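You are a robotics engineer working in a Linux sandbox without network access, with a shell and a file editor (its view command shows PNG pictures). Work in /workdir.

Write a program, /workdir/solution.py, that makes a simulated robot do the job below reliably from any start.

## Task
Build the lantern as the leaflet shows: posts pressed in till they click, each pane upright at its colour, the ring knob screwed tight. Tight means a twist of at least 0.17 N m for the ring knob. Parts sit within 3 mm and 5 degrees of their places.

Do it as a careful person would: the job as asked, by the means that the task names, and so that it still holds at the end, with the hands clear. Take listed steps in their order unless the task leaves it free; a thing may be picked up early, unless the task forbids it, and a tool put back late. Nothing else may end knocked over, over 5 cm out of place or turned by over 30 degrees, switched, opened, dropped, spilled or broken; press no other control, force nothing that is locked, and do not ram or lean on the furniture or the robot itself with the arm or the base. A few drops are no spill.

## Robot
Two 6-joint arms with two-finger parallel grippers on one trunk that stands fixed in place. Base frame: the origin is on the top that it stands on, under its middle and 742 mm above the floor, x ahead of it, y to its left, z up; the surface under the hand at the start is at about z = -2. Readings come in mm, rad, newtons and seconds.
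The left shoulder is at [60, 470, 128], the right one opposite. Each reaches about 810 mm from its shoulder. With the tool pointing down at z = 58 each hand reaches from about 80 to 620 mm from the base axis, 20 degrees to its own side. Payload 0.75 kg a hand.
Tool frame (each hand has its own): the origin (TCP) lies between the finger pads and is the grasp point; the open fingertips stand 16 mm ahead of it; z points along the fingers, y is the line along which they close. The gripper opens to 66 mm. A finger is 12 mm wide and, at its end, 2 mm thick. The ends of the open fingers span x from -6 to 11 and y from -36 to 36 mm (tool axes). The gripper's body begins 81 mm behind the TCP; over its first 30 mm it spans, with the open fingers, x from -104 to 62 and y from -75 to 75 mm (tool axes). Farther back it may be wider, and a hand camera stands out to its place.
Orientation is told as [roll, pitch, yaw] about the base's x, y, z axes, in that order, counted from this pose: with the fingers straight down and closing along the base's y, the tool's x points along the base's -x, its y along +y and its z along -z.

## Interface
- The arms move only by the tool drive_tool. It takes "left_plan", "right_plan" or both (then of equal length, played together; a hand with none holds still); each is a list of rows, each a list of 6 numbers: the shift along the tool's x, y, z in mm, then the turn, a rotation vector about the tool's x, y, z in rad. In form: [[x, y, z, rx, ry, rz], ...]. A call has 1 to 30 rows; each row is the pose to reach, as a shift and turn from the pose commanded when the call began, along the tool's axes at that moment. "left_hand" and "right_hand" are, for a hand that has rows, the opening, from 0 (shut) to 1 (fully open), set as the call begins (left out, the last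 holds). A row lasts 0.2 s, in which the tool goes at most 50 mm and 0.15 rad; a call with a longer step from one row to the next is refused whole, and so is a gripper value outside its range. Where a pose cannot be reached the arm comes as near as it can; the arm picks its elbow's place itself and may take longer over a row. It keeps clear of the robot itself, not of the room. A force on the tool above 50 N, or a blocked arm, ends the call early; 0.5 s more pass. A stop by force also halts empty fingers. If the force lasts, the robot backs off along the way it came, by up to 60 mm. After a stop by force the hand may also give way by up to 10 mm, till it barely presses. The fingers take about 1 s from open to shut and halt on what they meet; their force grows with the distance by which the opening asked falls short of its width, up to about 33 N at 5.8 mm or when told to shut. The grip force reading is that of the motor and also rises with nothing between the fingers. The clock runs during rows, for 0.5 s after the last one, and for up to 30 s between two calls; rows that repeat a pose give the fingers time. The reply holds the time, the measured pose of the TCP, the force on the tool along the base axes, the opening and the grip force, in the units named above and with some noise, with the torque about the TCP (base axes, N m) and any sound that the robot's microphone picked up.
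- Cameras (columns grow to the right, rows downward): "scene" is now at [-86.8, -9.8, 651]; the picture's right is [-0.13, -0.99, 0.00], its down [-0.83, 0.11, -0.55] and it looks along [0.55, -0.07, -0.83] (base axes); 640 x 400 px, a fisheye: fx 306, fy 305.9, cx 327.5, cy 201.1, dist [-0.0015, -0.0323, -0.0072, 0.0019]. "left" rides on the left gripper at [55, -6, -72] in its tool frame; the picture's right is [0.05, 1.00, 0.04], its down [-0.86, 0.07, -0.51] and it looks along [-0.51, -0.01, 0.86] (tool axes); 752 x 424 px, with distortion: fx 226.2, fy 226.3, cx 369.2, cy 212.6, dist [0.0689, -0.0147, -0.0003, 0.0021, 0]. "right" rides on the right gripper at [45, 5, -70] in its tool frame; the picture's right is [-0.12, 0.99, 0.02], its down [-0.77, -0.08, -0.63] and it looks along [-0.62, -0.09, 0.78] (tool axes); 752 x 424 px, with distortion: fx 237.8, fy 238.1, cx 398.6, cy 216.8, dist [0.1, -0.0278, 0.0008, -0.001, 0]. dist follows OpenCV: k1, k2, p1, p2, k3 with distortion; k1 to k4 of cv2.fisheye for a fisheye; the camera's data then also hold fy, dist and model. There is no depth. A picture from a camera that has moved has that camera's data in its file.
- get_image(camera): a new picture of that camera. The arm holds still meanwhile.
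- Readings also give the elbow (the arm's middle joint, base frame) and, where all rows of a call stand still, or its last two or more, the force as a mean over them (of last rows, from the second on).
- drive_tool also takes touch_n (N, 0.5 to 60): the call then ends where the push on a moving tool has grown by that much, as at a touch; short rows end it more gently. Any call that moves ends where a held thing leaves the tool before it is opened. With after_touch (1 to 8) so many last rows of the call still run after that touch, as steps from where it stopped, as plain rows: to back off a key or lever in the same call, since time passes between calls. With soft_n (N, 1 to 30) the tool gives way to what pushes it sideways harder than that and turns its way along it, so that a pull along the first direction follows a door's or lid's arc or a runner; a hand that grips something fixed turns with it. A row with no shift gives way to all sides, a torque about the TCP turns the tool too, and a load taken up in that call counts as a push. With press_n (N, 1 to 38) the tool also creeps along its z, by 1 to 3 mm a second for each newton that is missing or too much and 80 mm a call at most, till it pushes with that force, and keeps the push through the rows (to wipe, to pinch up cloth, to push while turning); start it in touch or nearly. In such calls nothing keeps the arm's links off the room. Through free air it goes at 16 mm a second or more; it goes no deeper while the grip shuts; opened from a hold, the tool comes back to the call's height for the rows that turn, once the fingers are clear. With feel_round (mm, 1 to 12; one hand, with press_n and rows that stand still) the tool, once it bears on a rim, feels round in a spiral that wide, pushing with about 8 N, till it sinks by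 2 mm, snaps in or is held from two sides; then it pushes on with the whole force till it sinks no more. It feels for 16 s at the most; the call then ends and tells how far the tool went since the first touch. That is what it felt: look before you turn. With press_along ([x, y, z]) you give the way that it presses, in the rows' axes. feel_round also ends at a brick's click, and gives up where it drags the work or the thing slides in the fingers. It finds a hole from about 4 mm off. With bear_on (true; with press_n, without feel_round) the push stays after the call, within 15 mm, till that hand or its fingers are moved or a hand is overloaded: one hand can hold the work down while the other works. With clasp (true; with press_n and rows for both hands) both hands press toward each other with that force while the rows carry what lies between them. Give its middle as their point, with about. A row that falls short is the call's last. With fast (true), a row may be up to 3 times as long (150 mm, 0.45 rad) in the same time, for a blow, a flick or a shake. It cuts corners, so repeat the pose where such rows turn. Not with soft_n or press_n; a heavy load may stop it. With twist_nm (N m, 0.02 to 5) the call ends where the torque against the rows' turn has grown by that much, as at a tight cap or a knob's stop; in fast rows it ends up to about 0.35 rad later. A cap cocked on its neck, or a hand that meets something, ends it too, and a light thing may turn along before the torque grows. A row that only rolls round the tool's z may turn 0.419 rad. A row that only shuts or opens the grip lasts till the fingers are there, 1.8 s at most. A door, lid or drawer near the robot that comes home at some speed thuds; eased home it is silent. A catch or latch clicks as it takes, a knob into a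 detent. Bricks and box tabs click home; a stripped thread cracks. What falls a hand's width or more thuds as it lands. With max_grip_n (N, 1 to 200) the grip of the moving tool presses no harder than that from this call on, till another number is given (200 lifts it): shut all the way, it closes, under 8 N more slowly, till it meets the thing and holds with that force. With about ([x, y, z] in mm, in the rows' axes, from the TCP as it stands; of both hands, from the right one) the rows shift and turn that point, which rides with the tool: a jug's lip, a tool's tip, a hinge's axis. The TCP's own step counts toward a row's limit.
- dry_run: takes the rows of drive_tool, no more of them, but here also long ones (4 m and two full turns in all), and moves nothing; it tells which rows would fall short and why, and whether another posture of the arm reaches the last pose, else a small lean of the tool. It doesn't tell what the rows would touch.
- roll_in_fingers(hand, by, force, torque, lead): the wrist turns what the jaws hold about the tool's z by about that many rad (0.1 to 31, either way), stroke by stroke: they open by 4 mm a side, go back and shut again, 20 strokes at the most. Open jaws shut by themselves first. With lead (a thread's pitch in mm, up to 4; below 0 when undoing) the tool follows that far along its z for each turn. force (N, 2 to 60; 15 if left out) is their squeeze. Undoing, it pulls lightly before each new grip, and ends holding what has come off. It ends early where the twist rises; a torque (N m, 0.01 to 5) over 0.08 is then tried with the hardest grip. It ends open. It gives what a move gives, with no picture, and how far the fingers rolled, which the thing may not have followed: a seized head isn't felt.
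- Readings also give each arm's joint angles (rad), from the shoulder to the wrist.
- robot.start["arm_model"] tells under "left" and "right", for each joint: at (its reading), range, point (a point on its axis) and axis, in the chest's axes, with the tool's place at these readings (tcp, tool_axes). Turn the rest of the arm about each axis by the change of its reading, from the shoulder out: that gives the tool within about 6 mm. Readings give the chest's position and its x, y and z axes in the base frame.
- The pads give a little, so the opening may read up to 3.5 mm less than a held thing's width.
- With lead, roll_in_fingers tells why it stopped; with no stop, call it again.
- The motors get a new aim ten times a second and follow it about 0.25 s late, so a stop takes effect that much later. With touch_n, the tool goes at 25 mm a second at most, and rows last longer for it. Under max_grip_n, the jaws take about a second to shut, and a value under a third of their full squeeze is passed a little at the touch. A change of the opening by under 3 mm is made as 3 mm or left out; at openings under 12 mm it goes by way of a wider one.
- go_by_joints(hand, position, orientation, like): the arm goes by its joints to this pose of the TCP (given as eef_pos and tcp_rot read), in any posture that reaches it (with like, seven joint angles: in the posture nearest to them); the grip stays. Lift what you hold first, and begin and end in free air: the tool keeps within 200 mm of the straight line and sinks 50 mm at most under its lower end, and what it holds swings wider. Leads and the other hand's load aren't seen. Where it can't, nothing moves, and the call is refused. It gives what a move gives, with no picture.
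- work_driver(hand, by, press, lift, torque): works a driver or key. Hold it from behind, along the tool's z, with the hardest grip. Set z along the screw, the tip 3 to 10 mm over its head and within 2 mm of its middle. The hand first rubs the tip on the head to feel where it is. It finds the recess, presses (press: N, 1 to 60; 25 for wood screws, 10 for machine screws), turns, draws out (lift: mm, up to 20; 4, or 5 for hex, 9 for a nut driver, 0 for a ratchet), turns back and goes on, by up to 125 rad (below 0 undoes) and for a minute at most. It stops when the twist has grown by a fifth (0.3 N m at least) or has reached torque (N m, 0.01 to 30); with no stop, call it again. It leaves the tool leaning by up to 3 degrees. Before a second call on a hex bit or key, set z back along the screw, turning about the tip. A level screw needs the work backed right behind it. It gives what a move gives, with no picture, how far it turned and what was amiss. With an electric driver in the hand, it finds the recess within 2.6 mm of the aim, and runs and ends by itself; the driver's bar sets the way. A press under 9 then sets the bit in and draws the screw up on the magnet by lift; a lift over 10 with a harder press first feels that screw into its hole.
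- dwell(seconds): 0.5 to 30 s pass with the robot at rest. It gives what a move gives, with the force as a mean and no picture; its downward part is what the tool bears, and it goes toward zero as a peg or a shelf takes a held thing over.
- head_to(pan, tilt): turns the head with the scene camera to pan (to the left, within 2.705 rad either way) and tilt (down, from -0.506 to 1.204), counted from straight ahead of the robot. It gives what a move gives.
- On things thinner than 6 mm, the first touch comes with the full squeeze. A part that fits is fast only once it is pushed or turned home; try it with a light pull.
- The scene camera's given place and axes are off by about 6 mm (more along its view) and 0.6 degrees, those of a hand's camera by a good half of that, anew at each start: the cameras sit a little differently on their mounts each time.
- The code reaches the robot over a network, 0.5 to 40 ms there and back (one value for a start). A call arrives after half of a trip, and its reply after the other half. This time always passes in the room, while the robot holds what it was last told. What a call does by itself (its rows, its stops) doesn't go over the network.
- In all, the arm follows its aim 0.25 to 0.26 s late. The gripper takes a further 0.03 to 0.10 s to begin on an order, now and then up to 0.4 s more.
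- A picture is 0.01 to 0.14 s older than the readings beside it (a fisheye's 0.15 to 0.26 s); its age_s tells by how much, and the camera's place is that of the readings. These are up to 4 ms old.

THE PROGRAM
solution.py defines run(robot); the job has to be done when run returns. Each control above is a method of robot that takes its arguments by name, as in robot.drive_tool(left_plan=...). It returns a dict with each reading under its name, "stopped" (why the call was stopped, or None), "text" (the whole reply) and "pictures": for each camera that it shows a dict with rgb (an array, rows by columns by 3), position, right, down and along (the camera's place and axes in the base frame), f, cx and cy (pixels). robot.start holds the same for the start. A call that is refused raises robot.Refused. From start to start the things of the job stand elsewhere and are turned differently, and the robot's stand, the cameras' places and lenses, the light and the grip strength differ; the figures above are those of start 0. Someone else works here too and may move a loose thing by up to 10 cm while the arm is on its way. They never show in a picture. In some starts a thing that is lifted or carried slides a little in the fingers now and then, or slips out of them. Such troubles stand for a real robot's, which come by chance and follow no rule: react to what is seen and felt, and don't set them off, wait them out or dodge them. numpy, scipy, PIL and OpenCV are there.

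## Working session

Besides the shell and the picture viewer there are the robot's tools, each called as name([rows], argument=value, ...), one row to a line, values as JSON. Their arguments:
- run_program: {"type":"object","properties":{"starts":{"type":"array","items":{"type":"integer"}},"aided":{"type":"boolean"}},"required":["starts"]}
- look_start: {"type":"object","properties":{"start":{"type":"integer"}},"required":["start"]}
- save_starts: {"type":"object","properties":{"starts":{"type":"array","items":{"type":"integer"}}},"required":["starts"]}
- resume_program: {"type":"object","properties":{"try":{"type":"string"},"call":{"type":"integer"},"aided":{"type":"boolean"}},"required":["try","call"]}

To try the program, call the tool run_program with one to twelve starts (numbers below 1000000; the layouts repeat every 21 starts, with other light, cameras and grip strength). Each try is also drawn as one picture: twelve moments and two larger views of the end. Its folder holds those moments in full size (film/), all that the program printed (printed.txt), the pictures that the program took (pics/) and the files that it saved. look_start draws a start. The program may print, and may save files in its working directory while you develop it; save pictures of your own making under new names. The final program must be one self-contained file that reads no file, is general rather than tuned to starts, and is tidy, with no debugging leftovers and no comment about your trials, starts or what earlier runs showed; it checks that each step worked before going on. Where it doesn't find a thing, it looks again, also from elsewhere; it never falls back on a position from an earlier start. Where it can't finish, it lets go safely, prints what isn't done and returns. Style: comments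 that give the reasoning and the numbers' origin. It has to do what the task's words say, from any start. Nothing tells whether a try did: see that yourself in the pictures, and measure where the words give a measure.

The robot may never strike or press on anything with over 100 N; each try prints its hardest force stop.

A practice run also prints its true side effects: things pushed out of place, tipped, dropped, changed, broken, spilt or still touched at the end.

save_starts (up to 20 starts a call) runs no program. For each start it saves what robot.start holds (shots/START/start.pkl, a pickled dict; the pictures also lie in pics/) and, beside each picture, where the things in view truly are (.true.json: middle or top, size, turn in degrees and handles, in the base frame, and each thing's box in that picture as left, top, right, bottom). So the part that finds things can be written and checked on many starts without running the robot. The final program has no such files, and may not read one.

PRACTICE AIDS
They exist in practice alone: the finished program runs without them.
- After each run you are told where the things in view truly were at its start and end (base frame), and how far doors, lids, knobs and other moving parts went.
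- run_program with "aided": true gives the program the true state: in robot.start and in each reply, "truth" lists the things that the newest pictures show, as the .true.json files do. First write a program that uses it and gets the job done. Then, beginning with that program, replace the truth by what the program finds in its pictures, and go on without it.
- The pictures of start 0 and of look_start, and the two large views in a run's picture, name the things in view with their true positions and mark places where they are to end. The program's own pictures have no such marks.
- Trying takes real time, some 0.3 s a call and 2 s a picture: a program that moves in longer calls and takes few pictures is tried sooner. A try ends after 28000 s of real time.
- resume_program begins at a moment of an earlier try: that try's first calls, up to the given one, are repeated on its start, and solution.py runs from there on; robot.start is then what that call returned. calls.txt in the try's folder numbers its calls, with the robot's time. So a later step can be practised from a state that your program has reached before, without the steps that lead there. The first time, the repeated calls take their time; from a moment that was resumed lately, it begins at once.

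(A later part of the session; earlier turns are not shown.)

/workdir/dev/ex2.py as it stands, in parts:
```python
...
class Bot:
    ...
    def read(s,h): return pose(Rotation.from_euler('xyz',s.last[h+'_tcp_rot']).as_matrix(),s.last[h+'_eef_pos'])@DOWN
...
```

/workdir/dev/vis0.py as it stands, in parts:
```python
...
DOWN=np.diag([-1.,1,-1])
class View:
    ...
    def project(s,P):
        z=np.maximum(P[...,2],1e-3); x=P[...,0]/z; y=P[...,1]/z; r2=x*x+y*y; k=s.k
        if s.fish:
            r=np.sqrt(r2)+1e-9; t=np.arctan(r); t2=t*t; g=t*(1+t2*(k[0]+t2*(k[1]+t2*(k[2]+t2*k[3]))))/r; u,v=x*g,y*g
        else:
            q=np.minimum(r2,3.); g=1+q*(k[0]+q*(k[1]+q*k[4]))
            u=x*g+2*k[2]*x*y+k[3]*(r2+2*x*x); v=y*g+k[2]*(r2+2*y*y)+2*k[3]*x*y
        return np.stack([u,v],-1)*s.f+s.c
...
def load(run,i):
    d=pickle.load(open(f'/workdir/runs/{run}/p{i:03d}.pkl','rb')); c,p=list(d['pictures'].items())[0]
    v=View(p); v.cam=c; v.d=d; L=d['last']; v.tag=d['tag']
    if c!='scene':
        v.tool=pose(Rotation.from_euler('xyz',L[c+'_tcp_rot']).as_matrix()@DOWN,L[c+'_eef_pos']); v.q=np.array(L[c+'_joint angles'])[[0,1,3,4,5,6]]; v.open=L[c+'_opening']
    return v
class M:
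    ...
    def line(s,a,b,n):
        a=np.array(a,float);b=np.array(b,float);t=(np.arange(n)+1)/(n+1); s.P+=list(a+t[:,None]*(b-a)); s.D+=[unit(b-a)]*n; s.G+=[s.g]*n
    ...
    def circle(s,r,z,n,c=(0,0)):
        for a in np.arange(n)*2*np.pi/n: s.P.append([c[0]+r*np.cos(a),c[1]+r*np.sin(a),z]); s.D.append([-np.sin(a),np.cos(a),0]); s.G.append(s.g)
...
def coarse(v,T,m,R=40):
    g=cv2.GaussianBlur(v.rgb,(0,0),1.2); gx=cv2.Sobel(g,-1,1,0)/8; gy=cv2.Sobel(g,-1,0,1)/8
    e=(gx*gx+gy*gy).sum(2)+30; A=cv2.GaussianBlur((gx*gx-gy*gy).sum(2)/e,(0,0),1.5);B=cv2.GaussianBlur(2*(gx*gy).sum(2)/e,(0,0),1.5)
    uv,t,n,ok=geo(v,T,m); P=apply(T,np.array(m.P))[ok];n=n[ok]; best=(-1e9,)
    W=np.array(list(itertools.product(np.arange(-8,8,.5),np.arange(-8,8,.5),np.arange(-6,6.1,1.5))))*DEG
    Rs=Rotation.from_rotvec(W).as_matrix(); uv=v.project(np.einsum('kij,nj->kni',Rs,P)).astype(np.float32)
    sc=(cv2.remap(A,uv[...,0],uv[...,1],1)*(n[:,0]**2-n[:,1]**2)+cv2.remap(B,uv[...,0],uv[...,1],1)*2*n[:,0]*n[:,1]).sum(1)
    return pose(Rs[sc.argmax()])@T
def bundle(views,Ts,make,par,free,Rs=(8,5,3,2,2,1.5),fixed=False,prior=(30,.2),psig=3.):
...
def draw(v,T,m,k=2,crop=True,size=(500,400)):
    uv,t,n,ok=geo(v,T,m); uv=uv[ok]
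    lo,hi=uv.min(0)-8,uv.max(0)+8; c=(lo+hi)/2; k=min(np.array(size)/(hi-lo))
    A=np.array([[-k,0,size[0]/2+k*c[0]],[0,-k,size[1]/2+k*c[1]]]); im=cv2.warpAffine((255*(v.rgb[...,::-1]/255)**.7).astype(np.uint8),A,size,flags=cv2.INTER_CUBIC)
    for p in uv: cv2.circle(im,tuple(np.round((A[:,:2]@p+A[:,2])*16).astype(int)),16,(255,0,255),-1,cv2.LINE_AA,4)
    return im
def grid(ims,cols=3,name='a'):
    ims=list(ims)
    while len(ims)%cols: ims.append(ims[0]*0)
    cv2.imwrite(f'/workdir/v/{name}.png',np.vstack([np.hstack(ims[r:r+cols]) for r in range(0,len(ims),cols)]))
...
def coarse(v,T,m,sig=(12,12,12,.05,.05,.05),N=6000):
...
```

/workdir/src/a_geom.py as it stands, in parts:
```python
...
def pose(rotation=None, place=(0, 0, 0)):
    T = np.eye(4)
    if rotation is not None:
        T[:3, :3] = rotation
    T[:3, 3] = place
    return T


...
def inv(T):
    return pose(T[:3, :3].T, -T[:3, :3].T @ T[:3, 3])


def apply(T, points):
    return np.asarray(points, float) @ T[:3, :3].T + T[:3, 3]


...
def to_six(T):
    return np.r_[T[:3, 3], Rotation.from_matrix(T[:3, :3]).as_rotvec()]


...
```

View /workdir/v/b.png

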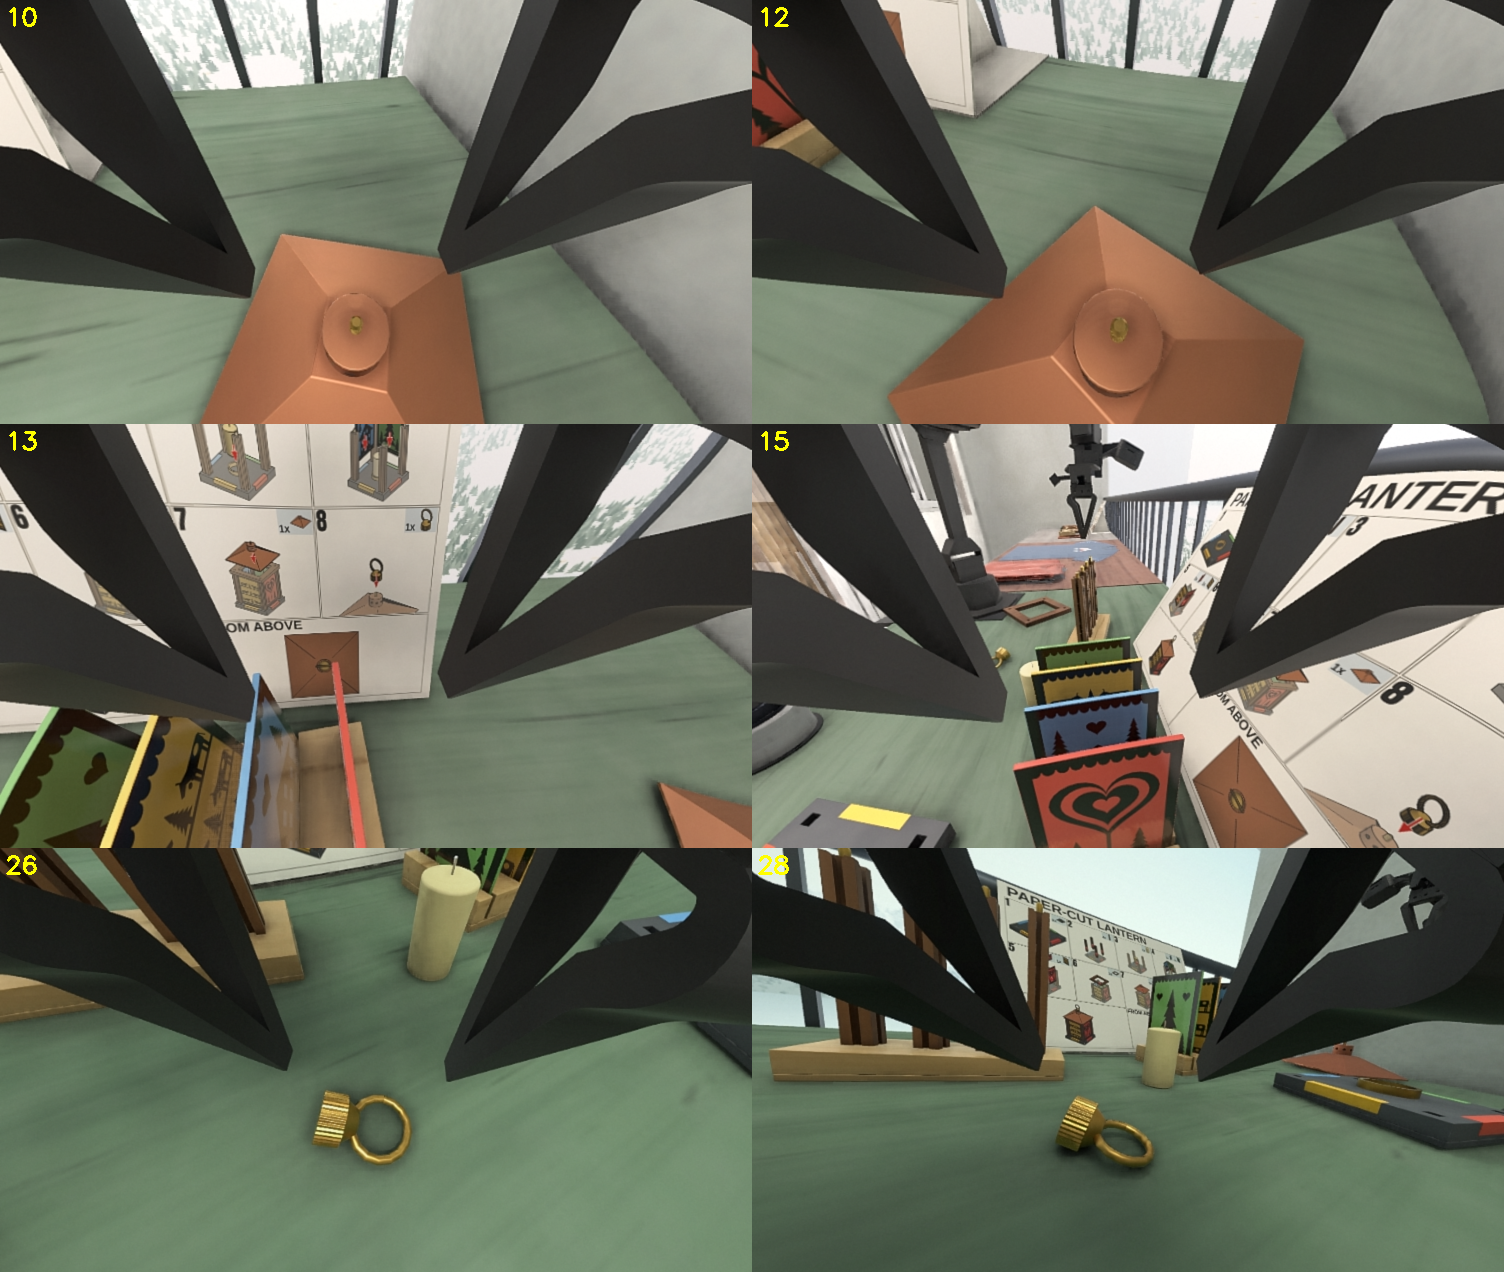

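```bash
cd /workdir && cat > dev/t9.py <<'E'
from vis0 import *
ims=[]
for run,i in [('006_start5',1),('006_start5',3),('006_start5',5),('006_start0',1)]:
    v=load(run,i); print(v.cam,v.open,(inv(v.tool)@v.T)[:3,3])
    im=np.ascontiguousarray((255*(v.rgb[...,::-1]/255)**.5).astype(np.uint8))
    for x in range(0,752,50):
        for y in range(0,424,50): cv2.circle(im,(x,y),2 if x%100==0 and y%100==0 else 1,(0,0,255),-1)
    ims.append(im)
grid(ims,2)
E
cd dev && python t9.py
```

```text
left 66.0 [ 52.32   1.8  -67.5 ]
left 25.9 [ 52.03   1.61 -67.75]
left 0.0 [ 51.98   1.76 -68.07]
left 66.0 [ 54.24  -5.89 -71.37]
```

View /workdir/v/a.png

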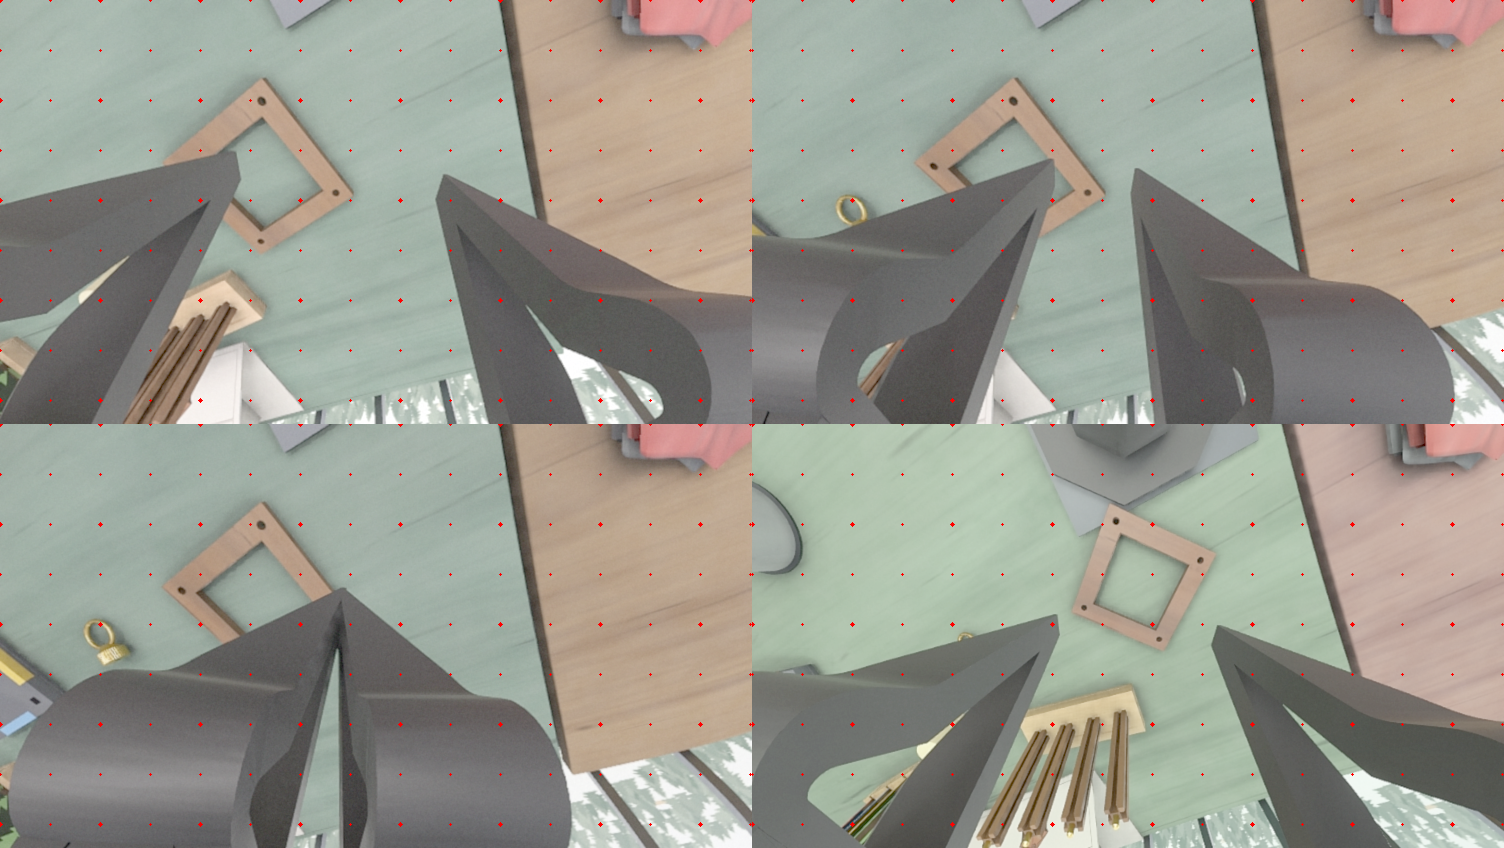

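```bash
cd /workdir && cat > dev/t10.py <<'E'
from vis0 import *
from scipy.optimize import least_squares
V=[load('006_start5',i) for i in (1,3,5)]
pts=dict(A=[(235,152),(444,174),(301,159),(384,169),(344,165),(344,165)],B=[(241,179),(437,199),(302,187),(379,194),None,None],C=[(210,200),(457,222),(284,208),(387,216),None,None],
 D=[None,(672,286),(70,235),(552,273),(178,243),(475,269)],E=[None,(567,288),(215,255),(450,278),(297,265),(372,275)],F=[None,(711,385),(65,385),(521,385),(232,385),(377,385)],G=[None,None,None,(701,385),(11,365),(571,385)],H=[None,None,None,(620,287),(105,248),(520,278)])
for k,p in pts.items():
    def f(x):
        r=[]
        for j,uv in enumerate(p):
            if uv is None: continue
            v=V[j//2];sg=2*(j%2)-1; r+=list(v.project(apply(inv(v.T)@v.tool,[x[0],sg*(x[1]+v.open/2),x[2]]))-uv)
        return r
    o=least_squares(f,[5,0,0]);print(k,o.x,np.abs(o.fun).max())
d=pickle.load(open('/workdir/shots/3/start.pkl','rb'));print(d.keys()); print({k:v for k,v in d['pictures']['left'].items() if k!='rgb'}); print(d['left_eef_pos'],d['left_tcp_rot'],d['left_joint angles']); print(d['arm_model']['left'])
E
cd dev && python t10.py
```

```text
A [ 8.04  0.   17.11] 4.138281874237691
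B [-1.48 -0.13 17.18] 3.8073132259679596
C [ 2.6   1.28 -0.78] 5.698298189556397
D [ 17.92  23.73 -33.5 ] 11.121494506967338
E [ 15.49   6.17 -33.94] 5.914520200289303
F [ 23.25   6.73 -54.87] 24.934621629835533
G [ 23.26  25.37 -54.  ] 13.140165373984814
H [ 22.55  27.   -39.74] 6.196645595876191
dict_keys(['stopped', 'text', 'time', 'left_eef_pos', 'left_tcp_rot', 'left_contact_force', 'left_wrist_torque', 'left_opening', 'left_grip_force', 'left_joint angles', 'left_elbow', 'right_eef_pos', 'right_tcp_rot', 'right_contact_force', 'right_wrist_torque', 'right_opening', 'right_grip_force', 'right_joint angles', 'right_elbow', 'chest position', 'chest axes', 'head pan, tilt', 'pictures', 'arm_model'])
{'position': array([261.1, 732.2, 287.2]), 'right': array([0.02, 1.  , 0.  ]), 'down': array([ 0.85, -0.02,  0.52]), 'along': array([ 0.52, -0.01, -0.86]), 'f': 221.4, 'cx': 354.7, 'cy': 212.9, 'fy': 220.4, 'dist': array([ 0.1 , -0.02,  0.  ,  0.  ,  0.  ]), 'model': 'radial', 'age_s': 0.097}
[307.6, 735.8, 218.3] [-0.021, 0.021, 0.005] [-0.819, 0.033, 0.0, 1.564, -0.002, 1.574, -0.815]
{'at': [-0.81943, 0.03281, 0.0, 1.56434, -0.00175, 1.57376, -0.81489], 'range': [[-3.05433, 3.05433], [-1.81514, 1.22173], [0.0, 0.0], [0.03491, 3.10669], [-3.05433, 3.05433], [-1.8326, 2.19911], [-3.05433, 3.05433]], 'point': [[60.0, 470.0, -48.0], [60.0, 470.0, 0.0], [60.0, 470.0, 0.0], [107.3, 520.7, 297.9], [243.8, 666.8, 292.7], [312.1, 739.8, 290.0], [309.8, 737.7, 185.3]], 'axis': [[0.0, 0.0, -1.0], [-0.7307, 0.6827, 0.0], [0.0, 0.0, 0.0], [-0.7307, 0.6827, 0.0], [-0.6825, -0.7305, 0.0263], [-0.7307, 0.6827, 0.0018], [0.0214, 0.0202, 0.9996]], 'slides': [False, False, False, False, False, False, False], 'tcp': [307.9, 735.8, 90.4], 'tool_axes': [[-0.9998, -0.0051, 0.0207], [-0.0055, 0.9998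, -0.0201], [-0.0206, -0.0202, -0.9996]]}
```

```bash
cd /workdir && cat > dev/t11.py <<'E'
from vis0 import *
V=[];Ts=[]
for n in range(40):
    d=pickle.load(open(f'/workdir/shots/{n}/start.pkl','rb'))
    for c in('left','right'):
        v=View(d['pictures'][c]); v.open=d[c+'_opening']; tool=pose(Rotation.from_euler('xyz',d[c+'_tcp_rot']).as_matrix()@DOWN,d[c+'_eef_pos']); V.append(v);Ts.append(inv(v.T)@tool)
W=[];Tw=[]
for run,ids in[('006_start5',[1,2,3,4]),('006_start0',[1,2,3,4]),('006_start5',[53,54,55,56]),('006_start0',[53,54,55,56])]:
    w=[load(run,i) for i in ids];print([(v.cam,v.open) for v in w]);W.append(w);Tw.append(inv(w[-1].T)@w[-1].tool)
def fing(p,eye,v):
    m=M()
    for g in(-1,1):
        f=lambda x,y,z:[x,g*(y+v.open/2),z]
        m.line(f(p['ax'],p['ay'],16),f(p['dx'],p['dy'],-30),14)
        m.line(f(p['bx'],p['by'],14),f(p['ex'],p['ey'],-50),14)
        m.line(f(p['ax'],p['ty'],p['tz']),f(p['bx'],p['ty'],p['tz']),5)
    return m
par=dict(ax=8,ay=1.5,dx=17.2,dy=22,bx=-2,by=0,ex=-14,ey=7,ty=0,tz=16.5)
ims=[]
for w,T in zip(W,Tw):
    T=coarse(w[0],T,fing(par,0,w[0]),sig=(3,2,4,.008,.008,.008))
    T2,p2,st=bundle(w,[T]*4,fing,par,list(par),Rs=(12,8,8,5,3,2,2,1.5),fixed=True,prior=(.3,.001),psig=3); print({k:round(float(x),1) for k,x in p2.items()},st)
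    ims+=[draw(w[0],T2[0],fing(p2,0,w[0])),draw(w[3],T2[0],fing(p2,0,w[3]))]
grid(ims[:6])
E
cd dev && OMP_NUM_THREADS=1 python t11.py
```

```text
[('left', 66.0), ('left', 46.0), ('left', 25.9), ('left', 13.0)]
[('left', 66.0), ('left', 46.0), ('left', 25.9), ('left', 13.0)]
[('right', 66.0), ('right', 46.0), ('right', 25.9), ('right', 13.0)]
[('right', 66.0), ('right', 46.0), ('right', 25.9), ('right', 13.0)]
{'ax': 8.4, 'ay': 0.8, 'dx': 17.0, 'dy': 22.3, 'bx': -4.4, 'by': 0.1, 'ex': -10.7, 'ey': 5.5, 'ty': -0.1, 'tz': 15.6} [(66, 40, 0.17), (66, 44, 0.19), (66, 43, 0.19), (66, 49, 0.2)]
{'ax': 8.1, 'ay': 1.6, 'dx': 17.3, 'dy': 22.0, 'bx': -4.6, 'by': 0.0, 'ex': -15.8, 'ey': 7.2, 'ty': -0.1, 'tz': 15.3} [(65, 42, 0.17), (66, 44, 0.15), (66, 44, 0.19), (66, 49, 0.19)]
{'ax': 8.0, 'ay': 1.9, 'dx': 17.1, 'dy': 22.5, 'bx': -4.7, 'by': 0.2, 'ex': -15.4, 'ey': 7.3, 'ty': -0.1, 'tz': 15.9} [(66, 43, 0.2), (66, 43, 0.14), (66, 45, 0.18), (66, 46, 0.22)]
{'ax': 8.0, 'ay': 2.0, 'dx': 17.4, 'dy': 21.3, 'bx': -4.2, 'by': -0.0, 'ex': -13.3, 'ey': 6.6, 'ty': -0.1, 'tz': 15.8} [(66, 41, 0.19), (66, 43, 0.17), (66, 44, 0.21), (66, 45, 0.2)]
```

View /workdir/v/a.png

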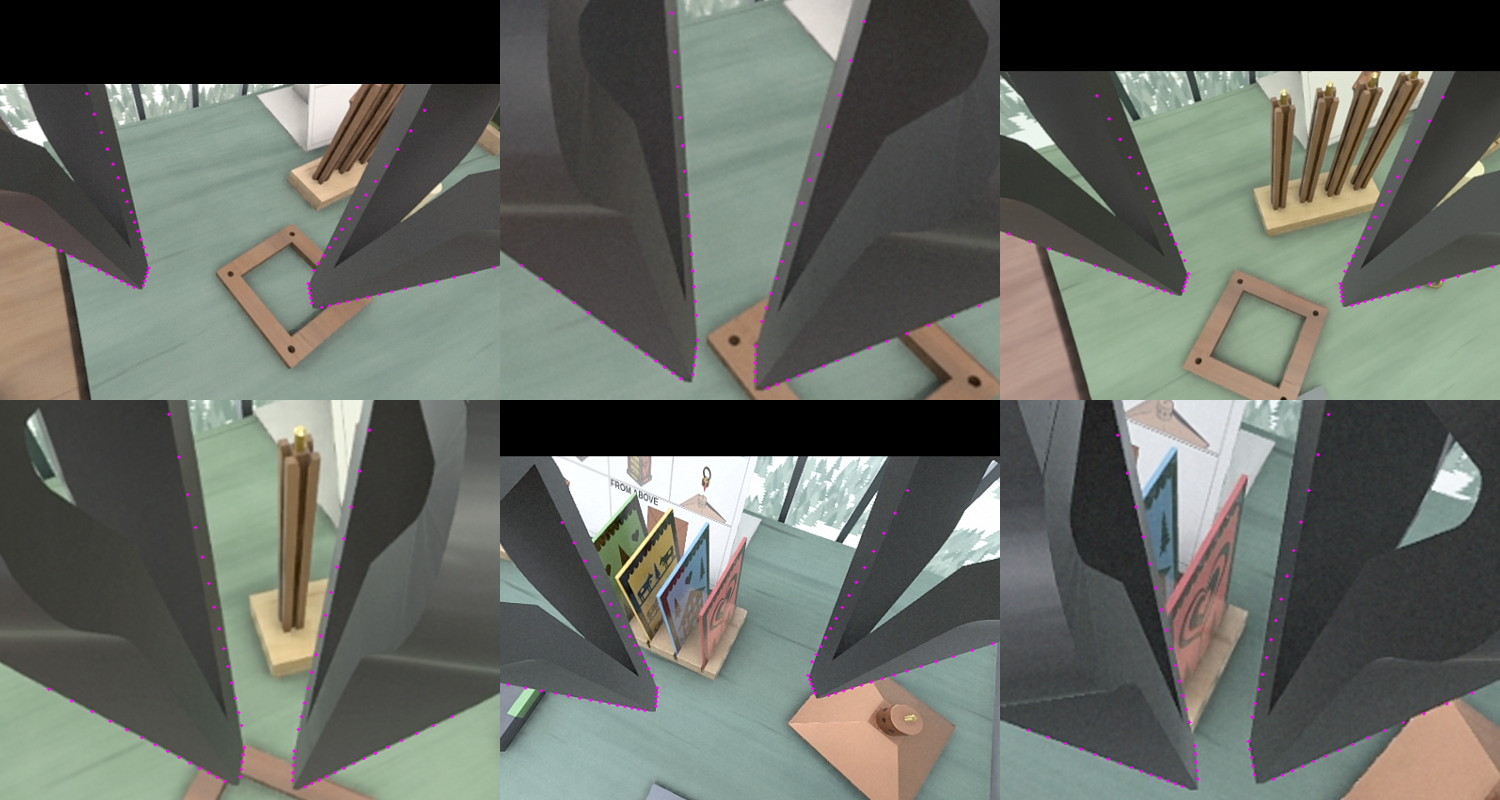

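```bash
cd /workdir/dev && python - <<'E'
s=open('t11.py').read()
s=s[:s.index('par=dict')]+'''
par=dict(ax=8,ay=1.7,dx=17.2,dy=22,bx=-4.4,by=0,ex=-24,ey=6.5,ty=0,tz=15.7)
ims=[];PP=[]
for it in range(2):
  PP=[];ims=[]
  for w,T in zip(W,Tw):
    T0=T;T=coarse(w[0],T,fing(par,0,w[0]),sig=(3,2,4,.008,.008,.008))
    if it: T=bundle(w,[T]*4,fing,par,[],Rs=(8,5,3,3),fixed=True,prior=(1,.005))[0][0]
    T2,p2,st=bundle(w,[T]*4,fing,par,list(par),Rs=(12,8,8,5,3,2,2,1.5),fixed=True,prior=(.05,.0005),psig=3); print({k:round(float(x),1) for k,x in p2.items()},st,to_six(T0@inv(T2[0]))*[1,1,1,1e3,1e3,1e3]);PP.append(list(p2.values()))
    ims+=[draw(w[0],T2[0],fing(p2,0,w[0])),draw(w[3],T2[0],fing(p2,0,w[3]))]
  par=dict(zip(par,np.median(PP,0)))
E=[];S=[]
for v,T0 in zip(V,Ts):
    T=coarse(v,T0,fing(par,0,v),sig=(3,2,4,.008,.008,.008))
    T2,p2,st=bundle([v],[T],fing,par,[],Rs=(5,3,2,1.5),prior=(1,.001)); E.append(to_six(inv(T2[0])@T0)*[1,1,1,1e3,1e3,1e3]);S.append(st[0])
print(np.median(E,0),np.mean(E,0),np.std(E,0),np.percentile(S,[0,10,50,100],axis=0))
grid(ims[:3])
'''
open('t11.py','w').write(s)
E
OMP_NUM_THREADS=1 python t11.py | tail -n +5
```

```text
{'ax': 7.9, 'ay': 1.3, 'dx': 17.2, 'dy': 22.3, 'bx': -3.2, 'by': 0.2, 'ex': -25.7, 'ey': 6.7, 'ty': -0.1, 'tz': 16.3} [(64, 60, 0.17), (64, 64, 0.14), (64, 64, 0.16), (64, 64, 0.19)] [ -0.13  -0.22  -2.13 -14.05  12.87  -1.13]
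{'ax': 7.5, 'ay': 1.9, 'dx': 17.1, 'dy': 22.9, 'bx': -3.2, 'by': 0.1, 'ex': -25.6, 'ey': 6.6, 'ty': -0.1, 'tz': 16.1} [(65, 64, 0.18), (64, 63, 0.11), (64, 63, 0.15), (64, 63, 0.18)] [ -0.53   1.43   5.1  -20.61  13.     2.45]
{'ax': 7.5, 'ay': 2.1, 'dx': 17.3, 'dy': 22.3, 'bx': -2.9, 'by': 0.0, 'ex': -25.5, 'ey': 6.7, 'ty': -0.1, 'tz': 15.9} [(66, 66, 0.13), (66, 65, 0.1), (66, 64, 0.14), (66, 62, 0.15)] [-1.38  0.6   2.23 -9.5  -5.24  0.22]
{'ax': 7.6, 'ay': 2.2, 'dx': 17.4, 'dy': 22.2, 'bx': -2.9, 'by': 0.2, 'ex': -25.0, 'ey': 6.5, 'ty': -0.0, 'tz': 16.0} [(65, 63, 0.17), (66, 65, 0.15), (66, 66, 0.15), (66, 65, 0.16)] [  1.83   0.16  10.37 -13.88  -1.7    4.75]
{'ax': 8.0, 'ay': 1.1, 'dx': 17.3, 'dy': 22.2, 'bx': -3.1, 'by': 0.2, 'ex': -25.5, 'ey': 6.7, 'ty': -0.1, 'tz': 16.1} [(64, 61, 0.15), (64, 64, 0.15), (64, 63, 0.16), (64, 64, 0.19)] [  0.11  -0.26  -2.23 -15.26  10.4   -0.92]
{'ax': 7.5, 'ay': 2.0, 'dx': 17.3, 'dy': 22.4, 'bx': -2.9, 'by': 0.1, 'ex': -25.5, 'ey': 6.6, 'ty': -0.1, 'tz': 16.0} [(65, 65, 0.11), (65, 64, 0.07), (64, 63, 0.13), (64, 62, 0.14)] [ -0.08   1.76   4.66 -16.79   8.06   3.54]
{'ax': 7.5, 'ay': 2.2, 'dx': 17.3, 'dy': 22.2, 'bx': -2.9, 'by': 0.0, 'ex': -25.5, 'ey': 6.7, 'ty': -0.1, 'tz': 16.0} [(66, 66, 0.12), (66, 65, 0.11), (66, 64, 0.13), (66, 62, 0.15)] [-1.41  0.73  2.24 -7.4  -4.88  0.25]
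{'ax': 7.6, 'ay': 2.0, 'dx': 17.3, 'dy': 22.4, 'bx': -3.0, 'by': 0.1, 'ex': -25.5, 'ey': 6.7, 'ty': -0.1, 'tz': 16.1} [(65, 63, 0.12), (66, 65, 0.11), (66, 66, 0.12), (66, 65, 0.15)] [  2.15   0.03  10.65 -15.4   -5.51   4.52]
[ -0.51  -0.22  -0.43   0.03 -10.1   -0.17] [ -0.53  -0.16  -0.32  -0.75 -10.72   0.04] [3.38 2.03 3.57 6.05 4.9  5.1 ] [[61.   56.    0.1 ]
 [64.   59.    0.11]
 [66.   63.    0.14]
 [66.   66.    0.24]]
```

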